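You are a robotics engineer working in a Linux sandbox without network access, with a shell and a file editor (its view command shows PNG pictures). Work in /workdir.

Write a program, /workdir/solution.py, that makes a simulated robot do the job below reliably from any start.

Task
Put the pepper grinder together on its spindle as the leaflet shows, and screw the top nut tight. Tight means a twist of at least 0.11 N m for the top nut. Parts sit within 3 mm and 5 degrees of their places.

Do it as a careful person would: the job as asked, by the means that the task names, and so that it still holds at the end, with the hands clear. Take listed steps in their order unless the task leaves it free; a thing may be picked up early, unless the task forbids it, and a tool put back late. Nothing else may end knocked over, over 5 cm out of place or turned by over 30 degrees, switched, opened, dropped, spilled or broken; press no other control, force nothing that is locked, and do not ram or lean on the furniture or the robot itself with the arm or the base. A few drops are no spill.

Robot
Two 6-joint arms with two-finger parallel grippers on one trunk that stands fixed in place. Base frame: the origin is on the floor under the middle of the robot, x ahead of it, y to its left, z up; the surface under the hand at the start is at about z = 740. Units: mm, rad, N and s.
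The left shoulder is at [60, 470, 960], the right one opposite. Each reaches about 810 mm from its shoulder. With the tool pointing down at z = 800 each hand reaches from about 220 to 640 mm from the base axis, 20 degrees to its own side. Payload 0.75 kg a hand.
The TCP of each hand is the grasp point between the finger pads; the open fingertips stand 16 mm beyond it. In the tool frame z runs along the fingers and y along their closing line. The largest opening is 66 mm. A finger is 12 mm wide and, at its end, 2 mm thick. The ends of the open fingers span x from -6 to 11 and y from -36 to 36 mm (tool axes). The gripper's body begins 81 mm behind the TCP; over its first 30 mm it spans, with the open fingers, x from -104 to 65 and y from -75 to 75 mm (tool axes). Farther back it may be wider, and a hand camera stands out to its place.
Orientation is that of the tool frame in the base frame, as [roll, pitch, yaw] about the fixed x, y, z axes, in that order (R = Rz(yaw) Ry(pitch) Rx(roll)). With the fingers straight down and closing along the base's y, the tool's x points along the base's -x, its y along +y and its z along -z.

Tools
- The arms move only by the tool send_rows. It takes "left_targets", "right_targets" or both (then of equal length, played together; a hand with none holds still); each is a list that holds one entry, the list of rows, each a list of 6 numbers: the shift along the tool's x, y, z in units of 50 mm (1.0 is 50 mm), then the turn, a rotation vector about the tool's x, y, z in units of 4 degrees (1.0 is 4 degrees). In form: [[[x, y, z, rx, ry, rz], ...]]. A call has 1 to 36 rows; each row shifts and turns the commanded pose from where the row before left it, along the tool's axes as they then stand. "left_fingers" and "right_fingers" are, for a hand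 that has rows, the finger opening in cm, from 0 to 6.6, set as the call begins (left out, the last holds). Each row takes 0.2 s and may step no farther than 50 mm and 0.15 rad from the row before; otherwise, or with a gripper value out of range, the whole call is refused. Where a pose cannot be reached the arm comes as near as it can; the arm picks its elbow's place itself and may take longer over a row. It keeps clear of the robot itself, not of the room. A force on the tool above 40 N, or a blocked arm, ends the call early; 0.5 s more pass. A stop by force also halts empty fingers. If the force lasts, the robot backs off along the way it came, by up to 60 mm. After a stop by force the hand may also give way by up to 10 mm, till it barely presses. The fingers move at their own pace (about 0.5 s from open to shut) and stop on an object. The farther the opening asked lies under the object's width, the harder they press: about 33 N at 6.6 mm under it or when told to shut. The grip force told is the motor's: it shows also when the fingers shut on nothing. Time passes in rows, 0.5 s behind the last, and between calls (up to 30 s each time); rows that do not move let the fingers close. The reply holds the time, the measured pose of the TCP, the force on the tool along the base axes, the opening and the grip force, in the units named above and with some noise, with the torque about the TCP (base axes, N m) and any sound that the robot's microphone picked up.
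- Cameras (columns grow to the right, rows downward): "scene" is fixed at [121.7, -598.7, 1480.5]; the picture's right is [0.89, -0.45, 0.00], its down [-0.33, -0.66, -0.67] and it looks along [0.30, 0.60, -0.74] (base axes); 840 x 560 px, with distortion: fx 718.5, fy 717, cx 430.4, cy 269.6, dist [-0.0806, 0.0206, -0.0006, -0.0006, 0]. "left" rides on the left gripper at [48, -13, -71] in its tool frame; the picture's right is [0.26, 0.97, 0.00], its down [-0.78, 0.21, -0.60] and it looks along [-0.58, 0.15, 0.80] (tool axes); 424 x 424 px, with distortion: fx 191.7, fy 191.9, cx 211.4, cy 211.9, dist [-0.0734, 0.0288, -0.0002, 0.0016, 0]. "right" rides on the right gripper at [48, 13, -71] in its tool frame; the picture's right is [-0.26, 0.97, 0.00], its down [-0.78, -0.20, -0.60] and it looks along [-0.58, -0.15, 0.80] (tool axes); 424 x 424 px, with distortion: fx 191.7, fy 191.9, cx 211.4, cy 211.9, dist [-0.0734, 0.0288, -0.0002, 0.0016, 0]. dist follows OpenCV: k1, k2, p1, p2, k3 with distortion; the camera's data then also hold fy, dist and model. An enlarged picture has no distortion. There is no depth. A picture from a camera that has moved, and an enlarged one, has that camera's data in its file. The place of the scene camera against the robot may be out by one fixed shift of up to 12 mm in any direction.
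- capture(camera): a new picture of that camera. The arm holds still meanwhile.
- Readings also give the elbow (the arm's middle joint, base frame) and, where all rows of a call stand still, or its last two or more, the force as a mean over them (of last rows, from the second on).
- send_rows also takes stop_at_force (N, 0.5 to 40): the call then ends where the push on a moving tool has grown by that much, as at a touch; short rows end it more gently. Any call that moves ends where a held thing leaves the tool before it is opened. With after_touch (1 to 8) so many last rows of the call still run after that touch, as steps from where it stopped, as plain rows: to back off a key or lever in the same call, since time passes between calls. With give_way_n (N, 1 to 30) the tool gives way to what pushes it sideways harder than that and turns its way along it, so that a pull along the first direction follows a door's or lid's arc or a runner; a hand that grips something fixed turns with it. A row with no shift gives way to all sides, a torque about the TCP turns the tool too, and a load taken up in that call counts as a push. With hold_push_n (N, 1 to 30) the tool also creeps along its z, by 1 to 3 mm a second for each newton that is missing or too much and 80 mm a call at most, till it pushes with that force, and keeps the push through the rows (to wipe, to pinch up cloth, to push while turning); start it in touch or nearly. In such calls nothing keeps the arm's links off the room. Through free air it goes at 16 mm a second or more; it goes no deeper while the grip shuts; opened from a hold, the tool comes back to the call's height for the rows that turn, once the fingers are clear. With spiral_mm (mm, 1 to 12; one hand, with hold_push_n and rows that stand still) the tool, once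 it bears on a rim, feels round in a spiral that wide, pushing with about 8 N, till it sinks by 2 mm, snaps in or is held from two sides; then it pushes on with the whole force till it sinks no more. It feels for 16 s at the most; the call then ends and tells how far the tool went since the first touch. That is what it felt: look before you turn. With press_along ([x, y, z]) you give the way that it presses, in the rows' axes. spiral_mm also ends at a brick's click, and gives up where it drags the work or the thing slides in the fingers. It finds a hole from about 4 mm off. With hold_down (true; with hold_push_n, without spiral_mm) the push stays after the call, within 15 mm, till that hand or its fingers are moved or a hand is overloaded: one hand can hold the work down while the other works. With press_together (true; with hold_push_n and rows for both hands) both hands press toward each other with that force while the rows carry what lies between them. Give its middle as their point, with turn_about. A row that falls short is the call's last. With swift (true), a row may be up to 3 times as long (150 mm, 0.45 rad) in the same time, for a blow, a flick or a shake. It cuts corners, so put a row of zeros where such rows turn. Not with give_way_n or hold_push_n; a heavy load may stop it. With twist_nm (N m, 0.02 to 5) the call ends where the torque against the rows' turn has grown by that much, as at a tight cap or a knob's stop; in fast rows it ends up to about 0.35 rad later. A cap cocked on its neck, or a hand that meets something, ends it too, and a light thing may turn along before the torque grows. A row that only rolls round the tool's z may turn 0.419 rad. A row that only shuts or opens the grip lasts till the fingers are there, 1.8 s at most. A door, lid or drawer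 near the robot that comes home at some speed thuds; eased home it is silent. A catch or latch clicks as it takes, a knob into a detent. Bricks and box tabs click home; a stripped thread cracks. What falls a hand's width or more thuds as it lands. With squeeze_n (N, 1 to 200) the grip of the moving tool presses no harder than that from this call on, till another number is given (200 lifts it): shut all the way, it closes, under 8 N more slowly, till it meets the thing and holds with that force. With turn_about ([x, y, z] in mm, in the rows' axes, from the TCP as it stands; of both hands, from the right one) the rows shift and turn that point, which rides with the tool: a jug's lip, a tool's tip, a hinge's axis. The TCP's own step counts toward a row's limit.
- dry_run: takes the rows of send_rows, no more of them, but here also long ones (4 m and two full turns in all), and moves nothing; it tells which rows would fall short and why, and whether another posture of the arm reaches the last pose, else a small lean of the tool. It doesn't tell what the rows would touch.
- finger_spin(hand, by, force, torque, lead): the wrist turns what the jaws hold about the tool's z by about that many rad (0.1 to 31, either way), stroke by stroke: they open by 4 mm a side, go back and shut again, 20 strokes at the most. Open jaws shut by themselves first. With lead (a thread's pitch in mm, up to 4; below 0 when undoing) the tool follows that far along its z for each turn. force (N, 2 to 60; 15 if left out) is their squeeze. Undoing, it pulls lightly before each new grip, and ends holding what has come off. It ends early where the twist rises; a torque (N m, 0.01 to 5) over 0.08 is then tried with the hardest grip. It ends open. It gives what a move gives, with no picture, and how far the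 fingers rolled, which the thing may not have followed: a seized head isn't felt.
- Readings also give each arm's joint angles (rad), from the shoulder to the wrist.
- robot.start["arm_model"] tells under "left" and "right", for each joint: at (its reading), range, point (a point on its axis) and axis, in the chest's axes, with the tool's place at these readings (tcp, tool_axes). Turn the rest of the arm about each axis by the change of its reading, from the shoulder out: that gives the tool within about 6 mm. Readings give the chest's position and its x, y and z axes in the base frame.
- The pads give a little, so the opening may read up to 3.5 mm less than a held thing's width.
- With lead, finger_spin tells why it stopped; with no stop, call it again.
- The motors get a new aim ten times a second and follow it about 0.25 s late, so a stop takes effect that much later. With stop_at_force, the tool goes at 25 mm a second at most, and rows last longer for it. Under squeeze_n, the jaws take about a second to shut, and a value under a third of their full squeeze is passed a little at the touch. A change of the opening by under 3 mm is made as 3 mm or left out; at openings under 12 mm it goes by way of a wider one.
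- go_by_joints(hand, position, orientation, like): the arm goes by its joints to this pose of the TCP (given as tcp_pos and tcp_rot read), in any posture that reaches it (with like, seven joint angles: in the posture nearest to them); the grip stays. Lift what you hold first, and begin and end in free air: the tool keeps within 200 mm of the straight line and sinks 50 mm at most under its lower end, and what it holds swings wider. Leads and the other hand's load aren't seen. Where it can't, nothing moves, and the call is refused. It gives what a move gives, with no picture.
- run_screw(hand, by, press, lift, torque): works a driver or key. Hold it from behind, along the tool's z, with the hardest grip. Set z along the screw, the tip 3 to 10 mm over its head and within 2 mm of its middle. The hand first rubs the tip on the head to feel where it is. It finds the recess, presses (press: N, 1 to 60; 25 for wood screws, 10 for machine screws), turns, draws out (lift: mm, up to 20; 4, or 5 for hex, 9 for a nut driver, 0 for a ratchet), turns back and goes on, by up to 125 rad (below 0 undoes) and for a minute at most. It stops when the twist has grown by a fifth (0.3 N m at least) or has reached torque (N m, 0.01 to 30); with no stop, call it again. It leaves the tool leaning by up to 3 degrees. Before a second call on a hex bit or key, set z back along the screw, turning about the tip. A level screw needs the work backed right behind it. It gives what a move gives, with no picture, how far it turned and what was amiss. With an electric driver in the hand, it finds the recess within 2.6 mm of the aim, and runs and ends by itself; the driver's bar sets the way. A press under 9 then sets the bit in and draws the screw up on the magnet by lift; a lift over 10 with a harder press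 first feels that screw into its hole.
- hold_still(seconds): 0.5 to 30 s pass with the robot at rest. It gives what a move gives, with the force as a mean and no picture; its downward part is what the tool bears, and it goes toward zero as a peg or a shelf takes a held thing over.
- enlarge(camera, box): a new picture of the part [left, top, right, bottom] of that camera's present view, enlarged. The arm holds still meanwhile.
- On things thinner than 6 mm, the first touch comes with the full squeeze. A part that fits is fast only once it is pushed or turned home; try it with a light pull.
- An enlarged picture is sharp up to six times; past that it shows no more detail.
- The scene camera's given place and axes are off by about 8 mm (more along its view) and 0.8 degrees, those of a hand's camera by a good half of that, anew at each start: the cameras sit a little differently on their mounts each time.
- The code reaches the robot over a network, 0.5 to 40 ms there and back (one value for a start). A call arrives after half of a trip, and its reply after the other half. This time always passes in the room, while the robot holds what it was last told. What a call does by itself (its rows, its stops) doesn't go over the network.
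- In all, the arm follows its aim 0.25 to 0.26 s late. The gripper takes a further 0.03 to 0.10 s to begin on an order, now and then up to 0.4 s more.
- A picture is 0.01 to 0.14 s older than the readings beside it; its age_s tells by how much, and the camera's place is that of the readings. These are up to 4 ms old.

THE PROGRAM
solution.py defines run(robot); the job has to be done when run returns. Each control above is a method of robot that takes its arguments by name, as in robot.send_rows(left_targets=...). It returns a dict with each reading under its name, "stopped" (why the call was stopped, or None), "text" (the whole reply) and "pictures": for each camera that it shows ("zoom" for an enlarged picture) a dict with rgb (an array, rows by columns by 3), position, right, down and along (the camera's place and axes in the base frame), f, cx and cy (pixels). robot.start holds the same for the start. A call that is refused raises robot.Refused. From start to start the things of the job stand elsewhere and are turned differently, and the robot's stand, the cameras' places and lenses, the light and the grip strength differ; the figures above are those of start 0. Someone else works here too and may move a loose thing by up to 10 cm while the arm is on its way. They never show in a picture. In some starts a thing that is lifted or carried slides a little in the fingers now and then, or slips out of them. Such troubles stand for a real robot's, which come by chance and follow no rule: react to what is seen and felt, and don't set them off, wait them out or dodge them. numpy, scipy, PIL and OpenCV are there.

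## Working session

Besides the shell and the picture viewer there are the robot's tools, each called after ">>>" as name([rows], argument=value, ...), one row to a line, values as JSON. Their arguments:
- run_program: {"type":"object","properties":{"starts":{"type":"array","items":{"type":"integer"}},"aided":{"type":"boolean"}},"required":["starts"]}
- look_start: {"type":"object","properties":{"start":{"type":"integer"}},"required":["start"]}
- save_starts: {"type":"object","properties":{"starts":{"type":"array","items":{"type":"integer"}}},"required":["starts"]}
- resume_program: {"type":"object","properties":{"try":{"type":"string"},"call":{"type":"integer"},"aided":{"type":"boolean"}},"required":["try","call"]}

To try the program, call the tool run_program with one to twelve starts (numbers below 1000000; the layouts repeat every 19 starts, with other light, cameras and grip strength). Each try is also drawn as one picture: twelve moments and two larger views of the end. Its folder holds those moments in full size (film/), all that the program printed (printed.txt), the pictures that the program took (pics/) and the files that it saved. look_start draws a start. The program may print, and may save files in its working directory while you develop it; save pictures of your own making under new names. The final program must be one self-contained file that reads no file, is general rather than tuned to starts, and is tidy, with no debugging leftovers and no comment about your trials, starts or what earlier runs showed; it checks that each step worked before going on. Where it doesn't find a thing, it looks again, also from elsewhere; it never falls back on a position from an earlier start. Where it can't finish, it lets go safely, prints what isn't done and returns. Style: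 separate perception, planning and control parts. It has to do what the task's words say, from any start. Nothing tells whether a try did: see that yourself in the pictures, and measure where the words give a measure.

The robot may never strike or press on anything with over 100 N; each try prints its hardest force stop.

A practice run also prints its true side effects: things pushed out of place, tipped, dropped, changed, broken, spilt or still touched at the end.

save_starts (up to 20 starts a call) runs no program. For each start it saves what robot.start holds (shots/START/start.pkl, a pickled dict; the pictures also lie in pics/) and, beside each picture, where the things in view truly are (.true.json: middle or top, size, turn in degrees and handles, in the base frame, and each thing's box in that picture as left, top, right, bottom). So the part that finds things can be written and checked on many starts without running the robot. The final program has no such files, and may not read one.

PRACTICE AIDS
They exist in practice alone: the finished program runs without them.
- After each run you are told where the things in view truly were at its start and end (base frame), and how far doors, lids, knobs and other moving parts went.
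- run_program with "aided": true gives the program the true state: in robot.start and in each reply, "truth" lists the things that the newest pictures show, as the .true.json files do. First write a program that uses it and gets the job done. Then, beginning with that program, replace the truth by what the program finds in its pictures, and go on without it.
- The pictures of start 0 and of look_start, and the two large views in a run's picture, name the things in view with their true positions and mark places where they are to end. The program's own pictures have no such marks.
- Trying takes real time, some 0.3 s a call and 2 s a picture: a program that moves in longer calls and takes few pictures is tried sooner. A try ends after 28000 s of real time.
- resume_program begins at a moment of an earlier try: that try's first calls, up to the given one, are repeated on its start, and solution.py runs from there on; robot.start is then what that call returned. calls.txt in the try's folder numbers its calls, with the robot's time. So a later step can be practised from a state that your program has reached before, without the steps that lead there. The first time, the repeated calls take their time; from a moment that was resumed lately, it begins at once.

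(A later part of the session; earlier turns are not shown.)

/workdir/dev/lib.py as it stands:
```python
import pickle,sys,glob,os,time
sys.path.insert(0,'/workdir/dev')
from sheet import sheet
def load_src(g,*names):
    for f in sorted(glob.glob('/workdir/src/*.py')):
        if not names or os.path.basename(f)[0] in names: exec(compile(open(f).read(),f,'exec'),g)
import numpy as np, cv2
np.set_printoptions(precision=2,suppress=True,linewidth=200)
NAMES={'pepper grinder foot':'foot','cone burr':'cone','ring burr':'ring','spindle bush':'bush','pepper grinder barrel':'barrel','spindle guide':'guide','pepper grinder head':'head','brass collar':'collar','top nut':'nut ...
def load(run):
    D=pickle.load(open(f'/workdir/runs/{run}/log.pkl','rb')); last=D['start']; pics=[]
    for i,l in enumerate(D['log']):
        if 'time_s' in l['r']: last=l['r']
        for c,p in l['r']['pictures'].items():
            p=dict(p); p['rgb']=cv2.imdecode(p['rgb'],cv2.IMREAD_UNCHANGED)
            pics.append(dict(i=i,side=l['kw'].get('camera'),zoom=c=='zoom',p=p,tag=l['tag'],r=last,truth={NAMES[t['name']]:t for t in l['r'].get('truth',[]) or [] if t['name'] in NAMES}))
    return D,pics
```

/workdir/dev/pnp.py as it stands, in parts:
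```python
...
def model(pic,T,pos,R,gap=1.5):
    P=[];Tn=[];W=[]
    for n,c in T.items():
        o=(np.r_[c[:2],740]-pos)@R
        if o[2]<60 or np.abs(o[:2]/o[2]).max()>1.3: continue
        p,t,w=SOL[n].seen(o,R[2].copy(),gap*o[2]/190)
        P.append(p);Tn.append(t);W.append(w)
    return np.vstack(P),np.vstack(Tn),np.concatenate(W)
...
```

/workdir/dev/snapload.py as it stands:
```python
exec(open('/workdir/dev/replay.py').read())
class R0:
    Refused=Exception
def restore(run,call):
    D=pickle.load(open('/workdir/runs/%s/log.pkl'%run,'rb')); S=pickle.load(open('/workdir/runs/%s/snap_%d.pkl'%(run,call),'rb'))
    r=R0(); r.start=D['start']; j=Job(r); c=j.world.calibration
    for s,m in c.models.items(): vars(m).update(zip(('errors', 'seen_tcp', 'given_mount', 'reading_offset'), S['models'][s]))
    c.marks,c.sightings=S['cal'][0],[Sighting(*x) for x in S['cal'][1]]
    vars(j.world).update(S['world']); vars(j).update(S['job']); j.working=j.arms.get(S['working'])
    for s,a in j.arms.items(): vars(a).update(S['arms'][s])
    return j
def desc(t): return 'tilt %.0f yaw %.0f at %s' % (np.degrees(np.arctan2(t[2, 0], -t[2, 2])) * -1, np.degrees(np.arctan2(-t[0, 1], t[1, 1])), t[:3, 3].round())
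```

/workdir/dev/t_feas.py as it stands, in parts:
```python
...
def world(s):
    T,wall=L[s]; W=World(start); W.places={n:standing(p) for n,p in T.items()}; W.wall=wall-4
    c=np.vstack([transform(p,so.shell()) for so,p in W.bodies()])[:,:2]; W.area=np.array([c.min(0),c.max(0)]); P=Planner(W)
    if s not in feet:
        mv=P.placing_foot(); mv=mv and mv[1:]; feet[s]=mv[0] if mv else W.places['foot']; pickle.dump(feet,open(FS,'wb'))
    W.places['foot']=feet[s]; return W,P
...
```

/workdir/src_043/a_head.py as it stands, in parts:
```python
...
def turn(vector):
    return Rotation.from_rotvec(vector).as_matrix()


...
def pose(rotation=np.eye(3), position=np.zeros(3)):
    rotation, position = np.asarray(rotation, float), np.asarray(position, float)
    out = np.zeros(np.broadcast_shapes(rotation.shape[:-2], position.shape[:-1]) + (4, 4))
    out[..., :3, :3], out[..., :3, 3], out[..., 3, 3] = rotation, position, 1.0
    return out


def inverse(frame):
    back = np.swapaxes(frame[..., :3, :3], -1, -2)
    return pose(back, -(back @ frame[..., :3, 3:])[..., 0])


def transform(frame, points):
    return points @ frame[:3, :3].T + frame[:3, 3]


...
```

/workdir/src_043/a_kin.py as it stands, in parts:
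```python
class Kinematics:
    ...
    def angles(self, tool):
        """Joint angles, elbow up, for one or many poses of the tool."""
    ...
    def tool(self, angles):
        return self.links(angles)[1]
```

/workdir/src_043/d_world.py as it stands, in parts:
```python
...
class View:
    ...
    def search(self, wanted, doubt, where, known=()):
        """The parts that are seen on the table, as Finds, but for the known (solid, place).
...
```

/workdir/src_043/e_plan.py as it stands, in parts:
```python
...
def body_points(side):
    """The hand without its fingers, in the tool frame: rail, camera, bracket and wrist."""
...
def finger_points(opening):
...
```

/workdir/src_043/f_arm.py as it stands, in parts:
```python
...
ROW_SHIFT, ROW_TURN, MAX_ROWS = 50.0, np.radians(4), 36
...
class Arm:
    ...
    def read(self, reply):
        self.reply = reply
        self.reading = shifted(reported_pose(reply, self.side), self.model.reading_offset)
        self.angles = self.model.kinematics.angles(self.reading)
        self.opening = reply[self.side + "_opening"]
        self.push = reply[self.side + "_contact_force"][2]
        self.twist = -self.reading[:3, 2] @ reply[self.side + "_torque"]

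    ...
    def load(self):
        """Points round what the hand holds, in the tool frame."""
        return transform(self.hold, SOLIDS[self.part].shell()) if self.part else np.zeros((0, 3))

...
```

```bash
cd /workdir && cat > /tmp/t.py <<'E'
exec(open('/workdir/dev/snapload.py').read())
np.set_printoptions(precision=1,suppress=True,linewidth=200)
j = restore('043_start47', 327)
D=pickle.load(open('/workdir/runs/043_start47/log.pkl','rb'))
l=D['log'][327]; print(l['name'], l['r']['time_s'], D['log'][326]['r']['time_s'])
arm=j.arms['right']; cmd=arm.command; place=j.world.places['barrel']
pts=np.vstack([body_points('right'),finger_points(66)])
for row in l['kw']['right_targets'][0]:
    cmd=cmd@pose(turn(np.array(row[3:])*ROW_TURN),np.array(row[:3])*50)
    t=arm.model.tool(arm.model.kinematics.angles(cmd))
    p=transform(inverse(place)@t,pts)
    d=np.maximum(np.hypot(p[:,0],p[:,1])-27,np.maximum(-p[:,2],p[:,2]-95))
    print(t[:3,3],desc(t),'bank %.0f'%np.degrees(np.arcsin(t[2,1])),'gap %.1f'%d.min(), np.degrees(arm.model.kinematics.angles(cmd)))
print(l['r']['text'])
E
python3 /tmp/t.py
```

```text
send_rows 303.8 298.3
[ 464.4 -114.   952.5] tilt 15 yaw 36 at [ 464. -114.  952.] bank 2 gap 139.5 [ 41.3 -51.8  62.7  -0.4  64.    3. ]
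[ 467.6 -114.6  945. ] tilt 16 yaw 32 at [ 468. -115.  945.] bank 5 gap 133.4 [ 40.6 -51.6  64.    1.2  61.7   6.2]
[ 470.8 -115.1  937.5] tilt 16 yaw 27 at [ 471. -115.  937.] bank 8 gap 127.3 [ 39.8 -51.5  65.5   2.8  59.    9.3]
[ 474.  -115.7  930. ] tilt 17 yaw 23 at [ 474. -116.  930.] bank 10 gap 121.2 [ 39.2 -51.4  67.3   4.3  56.   12.3]
[ 477.2 -116.3  922.5] tilt 17 yaw 19 at [ 477. -116.  922.] bank 13 gap 115.2 [ 38.6 -51.5  69.2   5.7  52.7  15.4]
[ 480.4 -116.8  915. ] tilt 17 yaw 15 at [ 480. -117.  915.] bank 15 gap 109.2 [ 38.1 -51.5  71.3   7.   49.1  18.4]
[ 483.5 -117.4  907.5] tilt 18 yaw 11 at [ 484. -117.  908.] bank 18 gap 103.3 [ 37.6 -51.5  73.4   8.3  45.1  21.4]
[ 493.6 -118.   900. ] tilt 18 yaw 7 at [ 494. -118.  900.] bank 20 gap 95.6 [ 36.8 -50.6  73.9   9.5  41.7  24. ]
[ 503.6 -118.6  892.5] tilt 19 yaw 3 at [ 504. -119.  892.] bank 23 gap 87.5 [ 36.1 -49.5  74.5  10.6  38.1  26.8]
[ 513.7 -119.1  885. ] tilt 19 yaw -1 at [ 514. -119.  885.] bank 25 gap 79.3 [ 35.5 -48.5  75.   11.5  34.3  29.7]
[ 523.7 -119.7  877.5] tilt 20 yaw -5 at [ 524. -120.  877.] bank 28 gap 71.2 [ 35.1 -47.4  75.5  12.   30.3  32.9]
[ 533.8 -120.3  870. ] tilt 20 yaw -9 at [ 534. -120.  870.] bank 30 gap 63.2 [ 34.8 -46.1  75.9  12.1  26.2  36.5]
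[ 558.8 -120.3  845.9] tilt 20 yaw -9 at [ 559. -120.  846.] bank 30 gap 43.7 [ 33.1 -40.3  70.3  14.2  26.4  33.3]
[ 573.8 -120.3  831.5] tilt 20 yaw -9 at [ 574. -120.  831.] bank 30 gap 33.5 [ 32.2 -36.6  66.4  15.1  26.8  31.7]
[ 581.3 -120.3  824.2] tilt 20 yaw -9 at [ 581. -120.  824.] bank 30 gap 29.2 [ 31.8 -34.7  64.3  15.5  27.1  31. ]
[ 583.8 -120.3  821.8] tilt 20 yaw -9 at [ 584. -120.  822.] bank 30 gap 27.8 [ 31.6 -34.1  63.5  15.6  27.2  30.8]
time_s: 303.8
left_tcp_pos: [281.4, 455.4, 1049.9]
left_tcp_rot: [3.101, 0.002, 3.138]
left_contact_force: [-0.9, 0.0, 0.0]
left_torque: [0.02, 0.02, 0.02]
left_opening: 56.3
left_finger_force: 0.0
left_joint angles: [0.103, -0.452, 0.0, 2.046, -0.04, 1.552, 0.099]
left_elbow: [-17.1, 478.2, 1256.0]
right_tcp_pos: [577.3, -118.2, 822.5]
right_tcp_rot: [2.616, 0.332, 2.857]
right_contact_force: [-15.0, -7.7, 2.2]
right_torque: [0.08, -0.34, -0.06]
right_opening: 65.8
right_finger_force: 0.1
right_joint angles: [0.557, 0.771, 0.0, 1.312, 0.279, 0.471, 0.539]
right_elbow: [274.1, -337.1, 1134.0]
right joints allow a turn about the tool's z of: [2.443, -3.491]
chest position: [-0.0, 0.0, 959.9]
chest axes: [[1.0, 0.0, 0.0], [0.0, 1.0, 0.0], [0.0, 0.0, 1.0]]
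```

>>> run_program(starts=[48,49,50,51,52,53,54,55], aided=true)

```text
start 48: the program ran to its end; ended at 692 s after 657 calls; force stops 0; side effects: none; picture: runs/044_start48/film.png
truly, at the start (base frame, mm): pepper grinder foot middle [380.0, 135.0, 823.0], turned 50.0 degrees; cone burr middle [409.0, 30.0, 749.0], turned -81.0 degrees; ring burr middle [331.0, -215.0, 748.0], turned 85.0 degrees; spindle bush middle [478.0, 43.0, 752.0], turned 119.0 degrees; pepper grinder barrel middle [449.0, 274.0, 787.0], turned 95.0 degrees; spindle guide middle [428.0, -217.0, 747.0], turned 142.0 degrees; pepper grinder head middle [476.0, -102.0, 756.0], turned -128.0 degrees; brass collar middle [394.0, -126.0, 744.0], turned -149.0 degrees; top nut middle [329.0, -76.0, 750.0], turned 103.0 degrees
truly, at the end (base frame, mm): pepper grinder foot middle [380.0, 136.0, 823.0], turned 47.0 degrees; pepper grinder barrel middle [380.0, 135.0, 801.0], turned 86.0 degrees; spindle guide middle [380.0, 136.0, 849.0], turned -139.0 degrees; pepper grinder head middle [380.0, 136.0, 873.0], turned -57.0 degrees; brass collar middle [380.0, 135.0, 893.0], turned 174.0 degrees; top nut middle [380.0, 136.0, 907.0], turned 55.0 degrees
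The grinder is together and its top nut is tight.

start 49: the program ran to its end; ended at 741 s after 721 calls; force stops 0; side effects: none; picture: runs/044_start49/film.png
truly, at the start (base frame, mm): pepper grinder foot middle [429.0, 18.0, 823.0], turned 94.0 degrees; cone burr middle [354.0, 116.0, 749.0], turned -3.0 degrees; ring burr middle [331.0, -204.0, 748.0], turned -64.0 degrees; spindle bush middle [438.0, 168.0, 752.0], turned 38.0 degrees; pepper grinder barrel middle [416.0, 239.0, 787.0], turned 176.0 degrees; spindle guide middle [454.0, -69.0, 747.0], turned -119.0 degrees; pepper grinder head middle [524.0, 306.0, 756.0], turned 79.0 degrees; brass collar middle [489.0, 154.0, 744.0], turned -25.0 degrees; top nut middle [461.0, 94.0, 750.0], turned -100.0 degrees; leaflet middle [666.0, 410.0, 873.0], turned 90.0 degrees; leaflet middle [674.0, -15.0, 873.0], turned -90.0 degrees
truly, at the end (base frame, mm): pepper grinder foot middle [399.0, 42.0, 823.0], turned -8.0 degrees; pepper grinder barrel middle [398.0, 41.0, 801.0], turned -165.0 degrees; spindle guide middle [399.0, 41.0, 849.0], turned -130.0 degrees; pepper grinder head middle [399.0, 42.0, 873.0], turned 11.0 degrees; brass collar middle [399.0, 42.0, 893.0], turned -8.0 degrees; top nut middle [399.0, 42.0, 907.0], turned 12.0 degrees
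The grinder is together and its top nut is tight.

start 50: the program ran to its end; ended at 676 s after 634 calls; force stops 0; side effects: none; picture: runs/044_start50/film.png
truly, at the start (base frame, mm): pepper grinder foot middle [310.0, 104.0, 823.0], turned 166.0 degrees; cone burr middle [264.0, -336.0, 749.0], turned 45.0 degrees; ring burr middle [306.0, 24.0, 748.0], turned -128.0 degrees; spindle bush middle [286.0, -44.0, 752.0], turned -12.0 degrees; pepper grinder barrel middle [292.0, 226.0, 787.0], turned -23.0 degrees; spindle guide middle [417.0, -290.0, 747.0], turned -62.0 degrees; pepper grinder head middle [403.0, -19.0, 756.0], turned -15.0 degrees; brass collar middle [384.0, -174.0, 744.0], turned -33.0 degrees; top nut middle [307.0, -163.0, 750.0], turned 102.0 degrees; leaflet middle [566.0, 260.0, 873.0], turned 90.0 degrees; leaflet middle [574.0, -165.0, 873.0], turned -90.0 degrees
truly, at the end (base frame, mm): pepper grinder foot middle [316.0, 99.0, 823.0], turned 163.0 degrees; pepper grinder barrel middle [316.0, 100.0, 801.0], turned -65.0 degrees; spindle guide middle [316.0, 100.0, 849.0], turned 53.0 degrees; pepper grinder head middle [316.0, 100.0, 873.0], turned 15.0 degrees; brass collar middle [316.0, 100.0, 893.0], turned 38.0 degrees; top nut middle [316.0, 99.0, 907.0], turned -100.0 degrees; leaflet middle [566.0, 260.0, 873.0], turned 90.0 degrees; wooden gnome middle [560.0, 576.0, 766.0], turned 90.0 degrees; wooden snowman middle [560.0, 638.0, 763.0], turned 90.0 degrees
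The grinder is together and its top nut is tight.

start 51: the program ran to its end; ended at 826 s after 751 calls; force stops 0; side effects: none; picture: runs/044_start51/film.png
truly, at the start (base frame, mm): pepper grinder foot middle [346.0, -307.0, 823.0], turned -32.0 degrees; cone burr middle [486.0, -128.0, 749.0], turned -48.0 degrees; ring burr middle [496.0, -284.0, 748.0], turned -79.0 degrees; spindle bush middle [364.0, 77.0, 752.0], turned 85.0 degrees; pepper grinder barrel middle [347.0, -139.0, 787.0], turned 155.0 degrees; spindle guide middle [504.0, -54.0, 747.0], turned 4.0 degrees; pepper grinder head middle [471.0, 124.0, 756.0], turned 179.0 degrees; brass collar middle [534.0, -229.0, 744.0], turned 173.0 degrees; top nut middle [469.0, -217.0, 750.0], turned -51.0 degrees; leaflet middle [674.0, -165.0, 873.0], turned -90.0 degrees
truly, at the end (base frame, mm): pepper grinder foot middle [373.0, -50.0, 823.0], turned -56.0 degrees; pepper grinder barrel middle [373.0, -50.0, 801.0], turned 124.0 degrees; spindle guide middle [373.0, -50.0, 849.0], turned -23.0 degrees; pepper grinder head middle [373.0, -51.0, 873.0], turned 127.0 degrees; brass collar middle [373.0, -51.0, 893.0], turned -143.0 degrees; top nut middle [373.0, -50.0, 907.0], turned -73.0 degrees
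Setback: the right hand was stopped on its way
Setback: the ring burr slipped out of the fingers
The grinder is together and its top nut is tight.

start 52: the program ran to its end; ended at 756 s after 680 calls; force stops 0; side effects: none; picture: runs/044_start52/film.png
truly, at the start (base frame, mm): pepper grinder foot middle [463.0, 100.0, 823.0], turned 67.0 degrees; cone burr middle [470.0, 367.0, 749.0], turned 43.0 degrees; ring burr middle [290.0, -25.0, 748.0], turned -84.0 degrees; spindle bush middle [278.0, 182.0, 752.0], turned -63.0 degrees; pepper grinder barrel middle [429.0, 291.0, 787.0], turned 97.0 degrees; spindle guide middle [423.0, -53.0, 747.0], turned 159.0 degrees; pepper grinder head middle [337.0, 120.0, 756.0], turned -110.0 degrees; brass collar middle [321.0, -178.0, 744.0], turned -96.0 degrees; top nut middle [271.0, 80.0, 750.0], turned -159.0 degrees; leaflet middle [616.0, 410.0, 873.0], turned 90.0 degrees; leaflet middle [624.0, -15.0, 873.0], turned -90.0 degrees
truly, at the end (base frame, mm): pepper grinder foot middle [364.0, 27.0, 823.0], turned 114.0 degrees; pepper grinder barrel middle [363.0, 27.0, 801.0], turned 107.0 degrees; spindle guide middle [364.0, 27.0, 849.0], turned 132.0 degrees; pepper grinder head middle [364.0, 27.0, 873.0], turned -45.0 degrees; brass collar middle [365.0, 27.0, 893.0], turned -159.0 degrees; top nut middle [364.0, 27.0, 907.0], turned 72.0 degrees; leaflet middle [616.0, 410.0, 873.0], turned 90.0 degrees
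solution.py:2337: RuntimeWarning: invalid value encountered in arccos
  wrap(Job, 'pick', lambda j, r, n, g: say('PICKED', n, g.side, 'tilt %.0f yaw %.0f' % (deg(np.arccos(-g.tool[2, 2])), deg(np.arctan2(-g.tool[0, 1], g.tool[1, 1]))), 'grip at', transform(r.hold, PARTS[n].grip * UP), 'axis', r.hold[:3, 2], tru(n)))
The grinder is together and its top nut is tight.

start 53: the program ran to its end; ended at 449 s after 422 calls; force stops 0; side effects: pm ring on the floor; picture: runs/044_start53/film.png
truly, at the start (base frame, mm): pepper grinder foot middle [371.0, -146.0, 823.0], turned -6.0 degrees; cone burr middle [327.0, 167.0, 749.0], turned -135.0 degrees; ring burr middle [511.0, -186.0, 748.0], turned 136.0 degrees; spindle bush middle [457.0, 250.0, 752.0], turned -142.0 degrees; pepper grinder barrel middle [431.0, 33.0, 787.0], turned -170.0 degrees; spindle guide middle [360.0, -32.0, 747.0], turned 179.0 degrees; pepper grinder head middle [336.0, 46.0, 756.0], turned -54.0 degrees; brass collar middle [299.0, -32.0, 744.0], turned -138.0 degrees; top nut middle [506.0, 49.0, 750.0], turned -28.0 degrees; leaflet middle [674.0, -15.0, 873.0], turned -90.0 degrees
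truly, at the end (base frame, mm): pepper grinder foot middle [370.0, -144.0, 823.0], turned -6.0 degrees; cone burr middle [370.0, -144.0, 768.0], turned -80.0 degrees; ring burr middle [649.0, 62.0, 8.0], turned -157.0 degrees; spindle bush middle [457.0, 250.0, 752.0], turned -142.0 degrees; pepper grinder head middle [336.0, 46.0, 756.0], turned -54.0 degrees
Setback: the ring burr is not seen on the spindle
Stopped: Failure('the ring burr was not found')
Not done: fit the ring burr, fit the spindle bush, fit the barrel, fit the spindle guide, fit the head, fit the brass collar, fit the top nut, tighten the top nut

start 54: the program ran to its end; ended at 714 s after 657 calls; force stops 0; side effects: none; picture: runs/044_start54/film.png
truly, at the start (base frame, mm): pepper grinder foot middle [303.0, 270.0, 823.0], turned 146.0 degrees; cone burr middle [380.0, -62.0, 749.0], turned -6.0 degrees; ring burr middle [477.0, 55.0, 748.0], turned 173.0 degrees; spindle bush middle [409.0, 73.0, 752.0], turned 159.0 degrees; pepper grinder barrel middle [396.0, 182.0, 787.0], turned -135.0 degrees; spindle guide middle [359.0, -179.0, 747.0], turned -2.0 degrees; pepper grinder head middle [288.0, -16.0, 756.0], turned -135.0 degrees; brass collar middle [416.0, -105.0, 744.0], turned -147.0 degrees; top nut middle [287.0, -92.0, 750.0], turned -60.0 degrees; leaflet middle [616.0, 360.0, 873.0], turned 90.0 degrees; leaflet middle [624.0, -65.0, 873.0], turned -90.0 degrees
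truly, at the end (base frame, mm): pepper grinder foot middle [372.0, 12.0, 823.0], turned 112.0 degrees; pepper grinder barrel middle [372.0, 11.0, 801.0], turned -112.0 degrees; spindle guide middle [372.0, 11.0, 849.0], turned -56.0 degrees; pepper grinder head middle [372.0, 11.0, 873.0], turned -59.0 degrees; brass collar middle [372.0, 11.0, 893.0], turned -171.0 degrees; top nut middle [372.0, 12.0, 907.0], turned -7.0 degrees; leaflet middle [616.0, 360.0, 873.0], turned 90.0 degrees
The grinder is together and its top nut is tight.

start 55: the program ran to its end; ended at 760 s after 729 calls; force stops 0; side effects: none; picture: runs/044_start55/film.png
truly, at the start (base frame, mm): pepper grinder foot middle [290.0, 213.0, 823.0], turned 167.0 degrees; cone burr middle [304.0, 131.0, 749.0], turned -37.0 degrees; ring burr middle [398.0, -45.0, 748.0], turned -9.0 degrees; spindle bush middle [361.0, 338.0, 752.0], turned -144.0 degrees; pepper grinder barrel middle [416.0, 276.0, 787.0], turned 61.0 degrees; spindle guide middle [467.0, 50.0, 747.0], turned -142.0 degrees; pepper grinder head middle [281.0, 387.0, 756.0], turned -29.0 degrees; brass collar middle [409.0, 177.0, 744.0], turned -88.0 degrees; top nut middle [393.0, -147.0, 750.0], turned -167.0 degrees; leaflet middle [616.0, 460.0, 873.0], turned 90.0 degrees; leaflet middle [624.0, 35.0, 873.0], turned -90.0 degrees
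truly, at the end (base frame, mm): pepper grinder foot middle [316.0, 1.0, 823.0], turned 150.0 degrees; pepper grinder barrel middle [317.0, 1.0, 801.0], turned -19.0 degrees; spindle guide middle [316.0, 1.0, 849.0], turned 165.0 degrees; pepper grinder head middle [316.0, 1.0, 873.0], turned 46.0 degrees; brass collar middle [316.0, 0.0, 893.0], turned 174.0 degrees; top nut middle [316.0, 1.0, 907.0], turned -180.0 degrees; leaflet middle [616.0, 460.0, 873.0], turned 90.0 degrees
Setback: the right hand was stopped on its way
Setback: the ring burr slipped out of the fingers
Setback: the top nut sits askew in the fingers
The grinder is together and its top nut is tight.
```

```bash
cd /workdir; grep -n -B52 -A14 "PRINT Setback" runs/044_start53/out.txt | cut -c1-190
```

```text
95-198       r settle rows 5 [ 512.02 -178.57  766.13] miss [1.   1.37 0.94] [ 0.1 -0.5  0. ] F [-6. -4.  5.] op 57.1
96-199       r settle rows 5 [ 509.99 -179.44  765.12] miss [-1.03  0.49 -0.07] [-0.2  0.2  0.2] F [-5. -3.  5.] op 57.1
97-200       r settle rows 5 [ 511.79 -178.35  767.27] miss [0.77 1.59 2.08] [ 0.4 -0.3  0.3] F [-1.  0.  5.] op 57.1
98-201       r settle rows 5 [ 511.88 -180.26  765.44] miss [ 0.86 -0.33  0.24] [-0.1 -0.1  0. ] F [-0.  0.  5.] op 57.1
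99-202       r take rows 2 [ 512.48 -179.57  765.55] miss [1.46 0.36 0.36] [ 0.2 -0.2 -0.3] F [0. 0. 4.] op 35.0
100-203       r pick rows 6 [ 508.52 -180.83  788.77] miss [ -2.5   -0.9  -16.43] [-0.6  1.1  0. ] F [  7.   4. -10.] op 34.7
101-205     locate measure_hold ring 0.82 [ 510.4  -174.94  775.99] d [0.37 1.51 0.57] tilt 0.5
102-205     hold [ 1.36  0.17 13.18] [-34.72   0.12]
103-205 PICKED ring right tilt 35 yaw 70 grip at [ 1.36  0.17 13.18] axis [-0.57  0.   -0.82] ([509.0, -187.0, 772.0], 1)
104-206       r go rows 14 [ 415.92 -141.37  940.38] miss [ 0.99  1.88 -9.14] [-0.7  1.   0.1] F [13.  9. -2.] op 34.7
105-208     locate measure_hold ring 0.78 [ 414.2  -135.42  928.14] d [-0.01 -0.    0.01] tilt 0.0
106-208     hold [ 1.35  0.19 13.17] [-34.73   0.11]
107-209     locate sight_tip base 0.74 [ 370.27 -138.43  751.36] d [-3.97  5.5   1.86] tilt 0.4
108-209       true ('foot', 370, -144, 823, -6, 0) ('nut', 506, 49, 750, -28, 0)
109-210     locate sight_tip tip 0.73 [ 369.7  -135.64  908.98] d [-0.57  2.85  0.12] tilt 0.3
110-211       r go rows 7 [ 366.93 -151.87  945.  ] miss [ 3.2   0.41 -4.62] [-0.3  0.7 -0.1] F [10.  6. -2.] op 34.7
111-213     locate measure_hold ring 0.79 [ 365.53 -145.7   932.12] d [0.02 0.01 0.  ] tilt 0.0
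112-213     hold [ 1.35  0.17 13.17] [-34.73   0.14]
113-214     locate sight_tip base 0.79 [ 370.2  -138.64  750.34] d [-0.06 -0.15 -1.01] tilt 0.4
114-214       true ('foot', 370, -144, 823, -6, 0) ('nut', 506, 49, 750, -28, 0)
115-215     locate sight_tip tip 0.34 [ 375.68 -137.3   907.22] d [ 5.45  1.41 -0.63] tilt 0.0
116-215   TIP [ 374.54 -144.29  914.  ] ([370.0, -144.0, 823.0], 0)
117-216       r enter rows 6 [ 376.93 -147.37  947.7 ] miss [1.09 3.19 3.11] [ 0.3 -0.2  0.3] F [2. 1. 5.] op 34.7
118-217       r settle rows 5 [ 376.1  -152.22  936.95] miss [ 0.26 -1.66  0.36] [ 0.1 -0.   0.2] F [1. 1. 4.] op 34.7
119-219     locate measure_hold ring 0.79 [ 375.11 -145.89  924.43] d [-0.01 -0.04  0.02] tilt 0.0
120-219     hold [ 1.37  0.18 13.14] [-34.75   0.14]
121-220       r enter rows 2 [ 376.18 -152.52  933.25] miss [ 0.33 -2.   -0.33] [ 0.  -0.   0.1] F [1. 1. 4.] op 34.7
122-221       r enter rows 1 [ 376.08 -152.67  930.84] miss [ 0.23 -2.15 -0.73] [-0.2 -0.  -0.1] F [ 1. -1.  3.] op 34.7
123-222       r enter rows 1 [ 375.57 -153.23  928.78] miss [-0.28 -2.71 -0.8 ] [-0.1 -0.  -0.2] F [2. 1. 5.] op 34.7
124-223       r enter rows 1 [ 376.09 -152.62  928.64] miss [ 0.25 -2.09  1.07] [ 0.1 -0.  -0.5] F [5. 2. 7.] op 34.7
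125-224       r enter rows 1 [ 376.52 -152.38  928.41] miss [ 0.67 -1.85  2.83] [ 0.4 -0.1 -0.7] F [4. 1. 8.] op 34.7
126-224   ENTER ring True
127-225       r lower rows 4 [ 379.19 -150.87  918.1 ] miss [ 3.34 -0.35  5.8 ] [ 0.6 -0.4 -0.7] F [ 2. -1. 12.] op 34.7
128-225   LOWER ring False 136.6
129-226     heard: thud
130-226       r let_go rows 2 [ 376.78 -151.52  911.35] miss [ 0.93 -0.99 -0.95] [-0.3 -0.2  0. ] F [2. 0. 5.] op 56.6
131-227     heard: thud, thud
132-227       r let_go rows 3 [ 373.68 -152.18  941.68] miss [ -2.17  -1.66 -15.32] [-1.1  1.4  0.2] F [-0.  0. -6.] op 56.6
133-229     locate locate_threaded ring 0.31 [ 370.33 -144.09  763.9 ] d [-4.22  0.2  -3.1 ] tilt 0.1
134-229     locate locate_threaded ring 0.31 [ 370.33 -144.25  764.1 ] d [ 0.01 -0.16  0.2 ] tilt 0.7
135-229     locate locate_threaded ring 0.30 [ 370.32 -144.65  764.68] d [-0.52  0.1  -1.33] tilt 0.4
136-230     locate locate_threaded ring 0.17 [ 370.48 -143.77  774.31] d [-0.36 -0.24  0.26] tilt 1.7
137-230     locate locate_threaded ring 0.19 [ 372.56 -147.6   780.09] d [ 0.71 -1.76  1.98] tilt 1.6
138-230 SEAT ring 0.31 [-4.2  -0.07 -2.9 ] ([649.0, 62.0, 8.0], 0) ([370.0, -144.0, 823.0], 0)
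139-230     locate  base 0.69 [ 370.04 -138.55  750.82] d [-4.5   5.74  1.32] tilt 0.5
140-230       true ('foot', 370, -144, 823, -6, 0) ('nut', 506, 49, 750, -28, 0)
141-230     locate locate_threaded ring 0.19 [ 370.7  -138.01  764.82] d [ 0.62  0.62 -3.51] tilt 0.1
142-231     locate locate_threaded ring 0.18 [ 370.17 -138.3   763.95] d [-0.53 -0.29 -0.87] tilt 0.7
143-231     locate locate_threaded ring 0.19 [ 370.17 -139.51  767.75] d [-0.66  0.59 -0.27] tilt 1.2
144-231     locate locate_threaded ring 0.18 [ 370.31 -141.41  771.  ] d [-0.37 -0.36  1.12] tilt 0.5
145-231     locate locate_threaded ring 0.16 [ 371.4  -142.55  780.99] d [ 0.64 -1.62  1.53] tilt 0.6
146-231 SEAT ring 0.18 [ 0.13  0.42 -4.37] ([649.0, 62.0, 8.0], 0) ([370.0, -144.0, 823.0], 0)
147:231 PRINT Setback: the ring burr is not seen on the spindle
148-231 SNAP ring
149-232       r find rows 3 [ 375.35 -150.56  949.1 ] miss [ -0.5   -0.03 -10.9 ] [-0.8  1.2 -0. ] F [ 2.  0. -6.] op 56.6
150-233       r go rows 14 [ 328.12 -183.79  951.54] miss [-0.46 -0.93 -8.46] [-0.6  0.8  0.1] F [ 0. -1. -7.] op 65.5
151-235   CAND ring ([649.0, 62.0, 8.0], 0)
152-236     locate locate_threaded ring 0.27 [ 369.22 -143.26  768.81] d [-0.86 -4.63  0.49] tilt 0.1
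153-236     locate locate_threaded ring 0.27 [ 369.22 -143.24  768.75] d [ 0.01  0.03 -0.06] tilt 0.2
154-236     locate locate_threaded ring 0.23 [ 369.4  -143.11  764.98] d [-0.01  0.15 -2.22] tilt 3.0
155-236     locate locate_threaded ring 0.22 [ 369.06 -144.99  769.57] d [ 0.56 -0.95 -0.1 ] tilt 2.5
156-236     locate locate_threaded ring 0.22 [ 368.68 -143.7   773.88] d [-0.56 -0.43 -4.07] tilt 1.4
157-236 SEAT ring 0.27 [-0.88 -4.62  0.43] ([649.0, 62.0, 8.0], 0) ([370.0, -144.0, 823.0], 0)
158-236     locate find base 0.77 [ 372.33 -141.1   748.86] d [ 2.26 -2.47 -1.96] tilt 0.7
159-236       true ('foot', 370, -144, 823, -6, 0) ('nut', 506, 49, 750, -28, 0)
160-236     locate locate_threaded ring 0.27 [ 369.34 -143.12  768.32] d [-3.02 -1.91  1.96] tilt 0.1
161-236     locate locate_threaded ring 0.27 [ 369.33 -143.16  768.39] d [-0.01 -0.04  0.07] tilt 0.1
```

```bash
cd /workdir && cat dev/replay.py | head -60; python3 - <<'E'
import pickle,cv2,numpy as np
D=pickle.load(open('/workdir/runs/044_start53/log.pkl','rb'))
ims=[]
for i in (207,210,212,215):
    l=D['log'][i-1]
    for c,p in l['r']['pictures'].items():
        im=cv2.imdecode(p['rgb'],1)[...,::-1]; print(i,l['name'],c,im.shape); ims.append(cv2.resize(im,(500,500)))
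cv2.imwrite('/workdir/view/a.png',np.vstack([np.hstack(ims[:2]),np.hstack(ims[2:])]))
E
```

```text
import sys; sys.path.insert(0,'/workdir/dev')
from lib import *
load_src(globals())
class Fake:
    def __init__(s,p): s.p=p
    def capture(s,camera): return dict(pictures={camera:s.p['p']})
class RView(View):
    def __init__(s,p,zs,model,opening=66):
        View.__init__(s,Fake(p),p['side'],model,opening); s.zs=[Picture(z['p']) for z in zs]; s.rec=p
    def zoom(s,points):
        best=max(s.zs+[s.wide],key=lambda z:z.focal[0]*z.shows(z.project(points)).mean()**6)
        return best
def views(run,tag=None):
    D,P=load(run); M={s:ArmModel(D['start'],s) for s in SIDES}; V=[]
    for i,p in enumerate(P):
        if p['zoom'] or (tag and not p['tag'].startswith(tag)): continue
        zs=[]
        for z in P[i+1:]:
            if not z['zoom']: break
            zs.append(z)
        V.append(RView(p,zs,M[p['side']],p['r'][p['side']+'_opening']))
    T={NAMES[t['name']]:np.array(t['centre']) for t in D['start']['truth'] if t['name'] in NAMES}
    for p in P:
        for n,t in p['truth'].items(): T.setdefault(n,np.array(t['centre']))
    return D,M,V,T
def draw(pic,solid,place,hidden=lambda p:np.zeros(len(p),bool),im=None,col=(0,255,0),k=1):
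    if im is None: im=cv2.resize(pic.rgb.astype(np.uint8),None,fx=k,fy=k,interpolation=cv2.INTER_CUBIC)
    for u,v in (outline(pic,solid,place,hidden).pixels+.5)*k-.5: cv2.circle(im,(int(u*16),int(v*16)),12,col,-1,cv2.LINE_AA,4)
    return im
207 capture right (424, 424, 3)
210 enlarge zoom (424, 424, 3)
212 capture right (424, 424, 3)
215 enlarge zoom (424, 424, 3)
```

View /workdir/view/a.png

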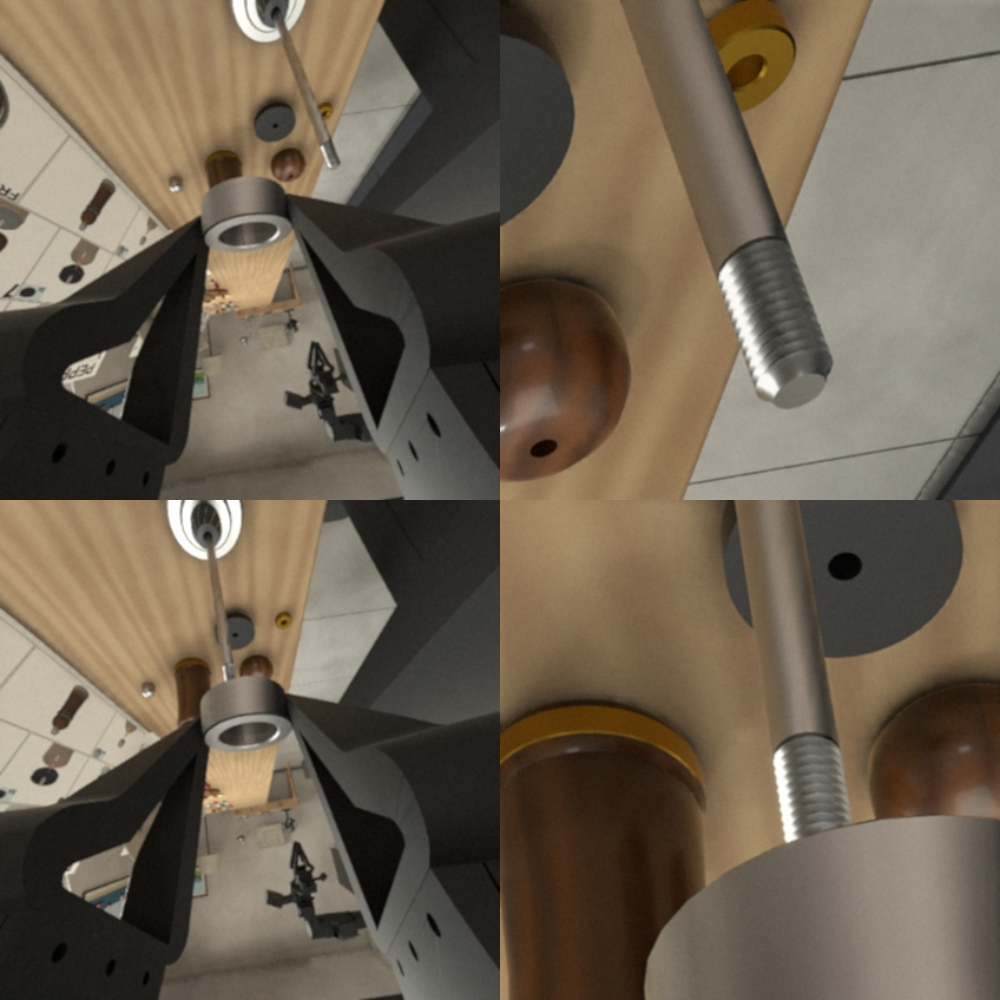

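```bash
cd /workdir && cat > dev/t_tips.py <<'E'
import re,glob,sys,numpy as np
np.set_printoptions(precision=2,suppress=True,linewidth=200)
rows=[];low=[]
for f in sorted(glob.glob('/workdir/runs/0[3-9]*/out.txt')):
    if f.split('/')[-2][:3] < (sys.argv[1] if len(sys.argv)>1 else '036'): continue
    cur=[];part=None;base=None
    for l in open(f):
        m=re.search(r'PICKED (\w+)',l)
        if m: part=m[1]
        m=re.search(r'locate sight_tip (\w+) (\S+) \[(.*?)\]',l)
        if m:
            p=np.array(m[3].split(),float)
            if m[1]=='tip': cur.append((float(m[2]),p,base))
            elif m[1]!='ring': base=(float(m[2]),p)
        m=re.search(r'TIP \[(.*?)\]',l)
        if m:
            t=np.array(m[1].split(),float); a,b=cur[-2:]
            rows.append((f.split('/')[-2],l.split()[0],part,a[0],b[0],np.linalg.norm(a[1]-b[1]),t[2]-907,max(np.linalg.norm(t-a[1]),np.linalg.norm(t-b[1])),np.hypot(*(t-b[2][1])[:2]))); cur=[]
        m=re.search(r'LOWER (\w+) False (\S+)',l)
        if m: low.append((m[1],float(m[2]),f.split('/')[-2]))
A=np.array([r[3:] for r in rows]); print(len(A))
for q in (0,1,5,50,95,99,100): print(q,np.percentile(A,q,axis=0))
for r in rows:
    if min(r[3:5])<0.6 or r[5]>2.8 or abs(r[6])>4 or r[7]>3.2 or r[8]>3.5: print(r[:3],np.array(r[3:]))
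for n in set(x[0] for x in low): print(n,sorted(x[1] for x in low if x[0]==n))
E
python3 dev/t_tips.py
```

```text
339
0 [ 0.53  0.34  0.18 -1.88  0.25  0.05]
1 [ 0.61  0.55  0.25 -1.38  0.29  0.09]
5 [ 0.68  0.65  0.44 -0.97  0.55  0.17]
50 [0.8  0.78 0.84 0.14 1.32 0.67]
95 [0.87 0.88 1.52 1.39 2.27 1.87]
99 [0.9  0.91 2.39 2.6  2.57 2.85]
100 [ 0.93  0.94  6.45  7.   11.11  7.12]
('038_start15', '158', 'cone') [0.86 0.8  0.99 4.1  1.7  1.82]
('039_start15', '223', 'ring') [ 0.76  0.36  6.08  6.26 10.25  7.09]
('040_start23', '539', 'nut') [0.74 0.57 1.18 0.52 2.02 0.41]
('042_start39', '453', 'collar') [0.58 0.7  1.02 0.95 1.6  0.73]
('043_start42', '375', 'guide') [ 0.81  0.47  2.53 -0.86  2.36  0.92]
('043_start43', '298', 'barrel') [0.53 0.62 0.66 0.06 0.66 0.52]
('043_start43', '392', 'head') [0.61 0.53 0.46 0.65 0.33 0.45]
('044_start53', '215', 'ring') [ 0.73  0.34  6.45  7.   11.11  7.12]
('044_start54', '500', 'nut') [0.66 0.58 0.82 1.62 1.4  0.39]
guide [3.1, 4.7, 4.9, 5.0, 5.6, 6.1, 6.1, 49.5, 49.6, 49.6, 49.7, 49.9, 50.3, 50.4, 50.5, 50.5, 50.7, 50.8, 50.8, 51.0, 51.0, 51.1, 51.7]
cone [87.9, 88.8, 118.8, 119.9, 124.7, 125.2, 125.6, 125.9, 126.1, 126.4, 126.4, 126.7, 126.8, 126.8, 127.4, 127.5, 127.7, 128.4, 128.6, 134.1]
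bush [88.4, 88.6, 94.8, 95.8, 114.6, 114.7, 115.3, 115.4, 115.7, 115.7, 116.1, 116.2, 116.3, 116.3, 116.4]
collar [3.0, 3.5, 3.5]
head [12.5, 34.3, 34.8, 34.8, 35.5, 35.5, 35.5, 35.6, 35.6, 35.9, 35.9, 36.0, 36.1, 36.1, 36.2, 36.3, 36.3, 36.5, 36.5, 36.7, 36.7, 36.8, 36.8, 36.8]
barrel [3.3, 3.6, 3.7, 5.5, 6.2, 6.8, 6.9, 6.9, 7.0, 7.2, 7.3, 7.5, 7.5, 7.5, 7.9, 7.9, 8.3, 8.4, 8.6, 9.3, 11.6, 14.2]
ring [6.9, 7.4, 7.7, 15.9, 136.6]
```

```bash
cd /workdir && grep -c "LOWER.*True" runs/04[2-4]*/out.txt | awk -F: '{s+=$2} END {print s}'; grep "LOWER.*False" runs/04[2-4]*/out.txt | awk '$NF>20' | cut -c6-; grep -B16 -A6 "LOWER cone False" runs/044_*/out.txt | head -75 | cut -c18-190
```

```text
132
042_start28/out.txt:438   LOWER head False 35.5
042_start36/out.txt:181   LOWER cone False 125.2
042_start36/out.txt:266   LOWER bush False 114.7
042_start36/out.txt:365   LOWER guide False 49.6
042_start36/out.txt:404   LOWER head False 34.8
042_start37/out.txt:271   LOWER bush False 116.2
042_start39/out.txt:277   LOWER bush False 95.8
042_start39/out.txt:428   LOWER head False 36.7
043_start41/out.txt:214   LOWER cone False 126.4
043_start41/out.txt:413   LOWER guide False 49.5
043_start42/out.txt:174   LOWER cone False 128.6
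043_start42/out.txt:468   LOWER head False 36.5
043_start43/out.txt:182   LOWER cone False 125.9
043_start43/out.txt:406   LOWER head False 36.1
043_start44/out.txt:225   LOWER cone False 134.1
043_start44/out.txt:317   LOWER bush False 115.7
043_start44/out.txt:414   LOWER guide False 50.7
043_start44/out.txt:456   LOWER head False 35.9
043_start46/out.txt:200   LOWER cone False 118.8
043_start46/out.txt:381   LOWER guide False 50.8
043_start46/out.txt:421   LOWER head False 35.6
043_start47/out.txt:198   LOWER cone False 124.7
043_start47/out.txt:466   LOWER guide False 50.4
043_start47/out.txt:510   LOWER head False 36.1
044_start48/out.txt:167   LOWER cone False 126.8
044_start48/out.txt:359   LOWER guide False 49.7
044_start48/out.txt:399   LOWER head False 34.8
044_start49/out.txt:199   LOWER cone False 126.7
044_start49/out.txt:286   LOWER bush False 88.4
044_start49/out.txt:389   LOWER guide False 49.9
044_start49/out.txt:426   LOWER head False 35.5
044_start50/out.txt:330   LOWER guide False 51.7
044_start50/out.txt:374   LOWER head False 35.5
044_start52/out.txt:180   LOWER cone False 126.4
044_start52/out.txt:261   LOWER bush False 116.4
044_start52/out.txt:407   LOWER head False 36.8
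044_start53/out.txt:225   LOWER ring False 136.6
044_start54/out.txt:269   LOWER bush False 88.6
044_start54/out.txt:367   LOWER guide False 50.8
044_start55/out.txt:276   LOWER bush False 114.6
out.txt-154       true ('foot', 380, 135, 823, 50, 0) ('nut', 329, -76, 750, 103, 0)
out.txt-155     locate sight_tip tip 0.86 [380.23 139.27 908.27] d [-0.23  0.37  0.25] tilt 0.2
out.txt-155   TIP [380.07 138.66 907.98] ([380.0, 135.0, 823.0], 0)
out.txt-156       l enter rows 6 [382.94 145.83 938.75] miss [1.54 1.09 0.9 ] [ 0.1  0.1 -0.1] F [ 5. -3.  3.] op 20.7
out.txt-157       l settle rows 5 [382.69 145.17 934.24] miss [1.3  0.43 4.39] [-0.3 -0.3  0. ] F [ 3. -0.  4.] op 20.7
out.txt-158       l settle rows 5 [381.12 144.23 929.84] miss [-0.27 -0.51 -0.01] [-0.2 -0.2  0.1] F [2. 0. 5.] op 20.7
out.txt-159       l settle rows 5 [380.09 145.13 929.65] miss [-1.3   0.39 -0.2 ] [ 0.1  0.1 -0.1] F [ 2. -1.  5.] op 20.7
out.txt-160       l settle rows 5 [380.8  144.74 929.15] miss [-0.59  0.   -0.7 ] [ 0.1  0.1 -0.1] F [ 1. -1.  4.] op 20.7
out.txt-162     locate measure_hold cone 0.94 [379.28 138.59 918.41] d [-0.01 -0.01 -0.01] tilt 0.0
out.txt-162     hold [ 1.07 -0.32 14.26] [-30.09   0.38]
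out.txt-163       l enter rows 2 [381.22 144.24 926.74] miss [-0.18 -0.51 -0.11] [0.1 0.1 0. ] F [2. 0. 4.] op 20.7
out.txt-164       l enter rows 1 [381.63 144.04 924.94] miss [ 0.24 -0.71  0.09] [0.1 0.1 0. ] F [ 0. -1.  4.] op 20.7
out.txt-165       l enter rows 1 [380.84 144.31 923.06] miss [-0.56 -0.44  0.2 ] [ 0.1  0.1 -0.2] F [ 2. -1.  6.] op 20.7
out.txt-166       l enter rows 1 [381.16 144.19 920.07] miss [-0.24 -0.56 -0.79] [ 0.   0.2 -0. ] F [ 1. -0.  5.] op 20.7
out.txt-166   ENTER cone True
out.txt-167       l lower rows 4 [382.87 141.52 915.16] miss [ 1.48 -3.22  9.78] [-1.  -0.5  0.2] F [ 1.  1. 14.] op 20.7
out.txt:167   LOWER cone False 126.8
out.txt-168       l let_go rows 2 [382.88 141.41 915.28] miss [ 1.48 -3.33  9.89] [-1.1 -0.4  0.1] F [-1.  0.  0.] op 42.7
out.txt-169       l let_go rows 4 [379.09 145.94 941.9 ] miss [ -2.31   1.2  -15.1 ] [0.9 1.3 0.2] F [ 1.  1. -6.] op 42.7
out.txt-171     locate locate_threaded cone 0.76 [380.21 138.96 769.54] d [0.14 0.29 1.54] tilt 0.1
out.txt-171     locate locate_threaded cone 0.76 [380.21 138.98 769.59] d [0.   0.02 0.05] tilt 0.0
out.txt-171 SEAT cone 0.76 [0.15 0.32 1.59] ([379.0, 135.0, 768.0], 0) ([380.0, 135.0, 823.0], 0)
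out.txt-171 SNAP ring

out.txt-186     locate sight_tip tip 0.92 [398.76  36.18 907.6 ] d [0.28 0.73 0.5 ] tilt 0.1
out.txt-186   TIP [398.54  34.94 906.47] ([396.0, 40.0, 823.0], 0)
out.txt-187       l enter rows 6 [401.05  41.51 936.31] miss [ 2.67  0.67 -0.45] [ 0.7 -0.  -0.1] F [ 5. -4.  3.] op 21.3
out.txt-188       l settle rows 5 [398.77  42.17 928.11] miss [ 0.4   1.33 -0.65] [0.2 0.  0.2] F [ 6. -5.  3.] op 21.3
out.txt-189       l settle rows 5 [398.51  40.31 929.36] miss [ 0.14 -0.54  0.6 ] [-0.2 -0.2 -0.3] F [ 5. -4.  2.] op 21.3
out.txt-190       l settle rows 5 [397.82  41.   928.24] miss [-0.55  0.16 -0.52] [-0.1 -0.2 -0.3] F [ 6. -5.  2.] op 21.3
out.txt-192     locate measure_hold cone 0.89 [398.07  35.32 916.6 ] d [ 0.   -0.01 -0.  ] tilt 0.0
out.txt-192     hold [ 1.46  0.11 14.47] [-29.73   0.28]
out.txt-193       l enter rows 2 [398.06  40.75 927.34] miss [-0.31 -0.1   1.57] [-0.2 -0.4 -0.2] F [ 2. -3.  3.] op 21.3
out.txt-194       l enter rows 1 [398.31  40.48 926.85] miss [-0.06 -0.37  3.09] [-0.4 -0.5 -0.3] F [ 3. -3.  4.] op 21.3
out.txt-195       l enter rows 1 [398.44  40.32 926.55] miss [ 0.07 -0.53  4.79] [-0.5 -0.7 -0.2] F [ 2. -2.  6.] op 21.3
out.txt-196       l enter rows 1 [398.78  40.14 924.74] miss [ 0.41 -0.71  4.98] [-0.5 -0.7 -0.2] F [ 1. -1.  5.] op 21.3
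out.txt-197       l enter rows 1 [398.03  40.96 922.51] miss [-0.35  0.11  4.75] [-0.4 -0.7 -0.1] F [ 1. -2.  5.] op 21.3
out.txt-198       l enter rows 1 [398.68  40.58 920.51] miss [ 0.31 -0.27  4.74] [-0.5 -0.7 -0.2] F [ 2. -1.  4.] op 21.3
out.txt-198   ENTER cone True
out.txt-199       l lower rows 3 [399.73  38.05 915.04] miss [ 1.36 -2.8  11.4 ] [-1.2 -0.5  0.4] F [-2.  2. 11.] op 21.3
out.txt:199   LOWER cone False 126.7
out.txt-200       l let_go rows 2 [398.53  40.26 905.79] miss [ 0.15 -0.58  2.15] [-0.2 -0.1 -0. ] F [ 2. -1.  4.] op 42.4
out.txt-201       l let_go rows 4 [396.28  41.92 940.84] miss [ -2.09   1.07 -16.16] [1.1 1.5 0.2] F [ 1. -1. -7.] op 42.4
out.txt-203     locate locate_threaded cone 0.73 [398.66  35.54 768.44] d [0.11 0.6  0.44] tilt 0.0
out.txt-203     locate locate_threaded cone 0.74 [398.66  35.54 768.43] d [ 0.    0.   -0.01] tilt 0.0
out.txt-203 SEAT cone 0.74 [0.1  0.6  0.43] ([397.0, 40.0, 768.0], 0) ([396.0, 40.0, 823.0], 0)
out.txt-203 SNAP ring

out.txt-166       l settle rows 5 [362.59  29.45 929.64] miss [-0.05  0.69  0.2 ] [ 0.1 -0.1 -0.1] F [ 7. -7.  1.] op 20.8
out.txt-167       l settle rows 5 [362.58  29.55 929.44] miss [-0.06  0.79 -0.  ] [ 0. -0.  0.] F [ 7. -6.  2.] op 20.8
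out.txt-168       l settle rows 5 [362.79  28.22 932.46] miss [ 0.15 -0.54  3.02] [-0.2 -0.3  0.1] F [ 4. -3.  2.] op 20.8
out.txt-169       l settle rows 5 [362.38  28.02 932.45] miss [-0.26 -0.73  3.01] [-0.3 -0.3 -0. ] F [ 3. -3.  4.] op 20.8
out.txt-170       l settle rows 5 [362.5   27.91 933.44] miss [-0.14 -0.84  4.  ] [-0.2 -0.1 -0. ] F [ 1. -1.  5.] op 20.8
out.txt-171       l settle rows 5 [361.86  28.25 930.24] miss [-0.78 -0.51  0.8 ] [-0.2 -0.1 -0. ] F [ 2. -1.  4.] op 20.8
out.txt-172       l settle rows 5 [361.56  28.66 929.33] miss [-1.08 -0.1  -0.11] [-0.1 -0.  -0.1] F [ 2. -2.  3.] op 20.8
out.txt-173       l settle rows 5 [361.36  28.77 929.21] miss [-1.28  0.01 -0.23] [-0.1  0.1 -0.1] F [ 3. -2.  4.] op 20.8
out.txt-175     locate measure_hold cone 0.94 [360.16  23.92 918.12] d [ 0.01 -0.   -0.01] tilt 0.1
out.txt-175     hold [ 1.81 -0.3  13.96] [-29.59  -0.14]
out.txt-176       l enter rows 2 [362.44  29.08 926.9 ] miss [-0.18  0.32  0.46] [-0.1  0.2 -0.1] F [ 0. -0.  4.] op 20.8
out.txt-177       l enter rows 1 [363.02  28.98 925.8 ] miss [0.4  0.22 1.36] [-0.2  0.1 -0. ] F [ 1. -1.  4.] op 20.8
out.txt-178       l enter rows 1 [363.4   28.49 923.3 ] miss [ 0.78 -0.28  0.86] [-0.1  0.1 -0. ] F [ 2. -2.  4.] op 20.8
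out.txt-179       l enter rows 1 [363.38  28.6  920.91] miss [ 0.76 -0.16  0.46] [0.  0.3 0.2] F [ 1. -0.  5.] op 20.8
out.txt-179   ENTER cone True
out.txt-180       l lower rows 4 [364.3   26.14 914.81] miss [ 1.68 -2.62  9.08] [-1.1 -0.2  0.4] F [ 3. -1. 12.] op 20.5
out.txt:180   LOWER cone False 126.4
out.txt-181       l let_go rows 2 [364.6   25.93 914.92] miss [ 1.98 -2.83  9.2 ] [-1.2 -0.4  0.3] F [ 4. -4.  2.] op 42.4
out.txt-182       l let_go rows 4 [361.58  31.4  938.26] miss [ -1.04   2.64 -18.74] [1.3 1.5 0.6] F [ 1. -1. -6.] op 42.4
out.txt-184     locate locate_threaded cone 0.75 [360.83  23.99 769.07] d [-0.54  0.41  1.07] tilt 0.1
out.txt-184     locate locate_threaded cone 0.75 [360.83  24.   769.09] d [-0.    0.    0.02] tilt 0.1
out.txt-184 SEAT cone 0.75 [-0.57  0.41  1.09] ([363.0, 25.0, 768.0], 0) ([363.0, 25.0, 823.0], 0)
out.txt-184 SNAP ring
```

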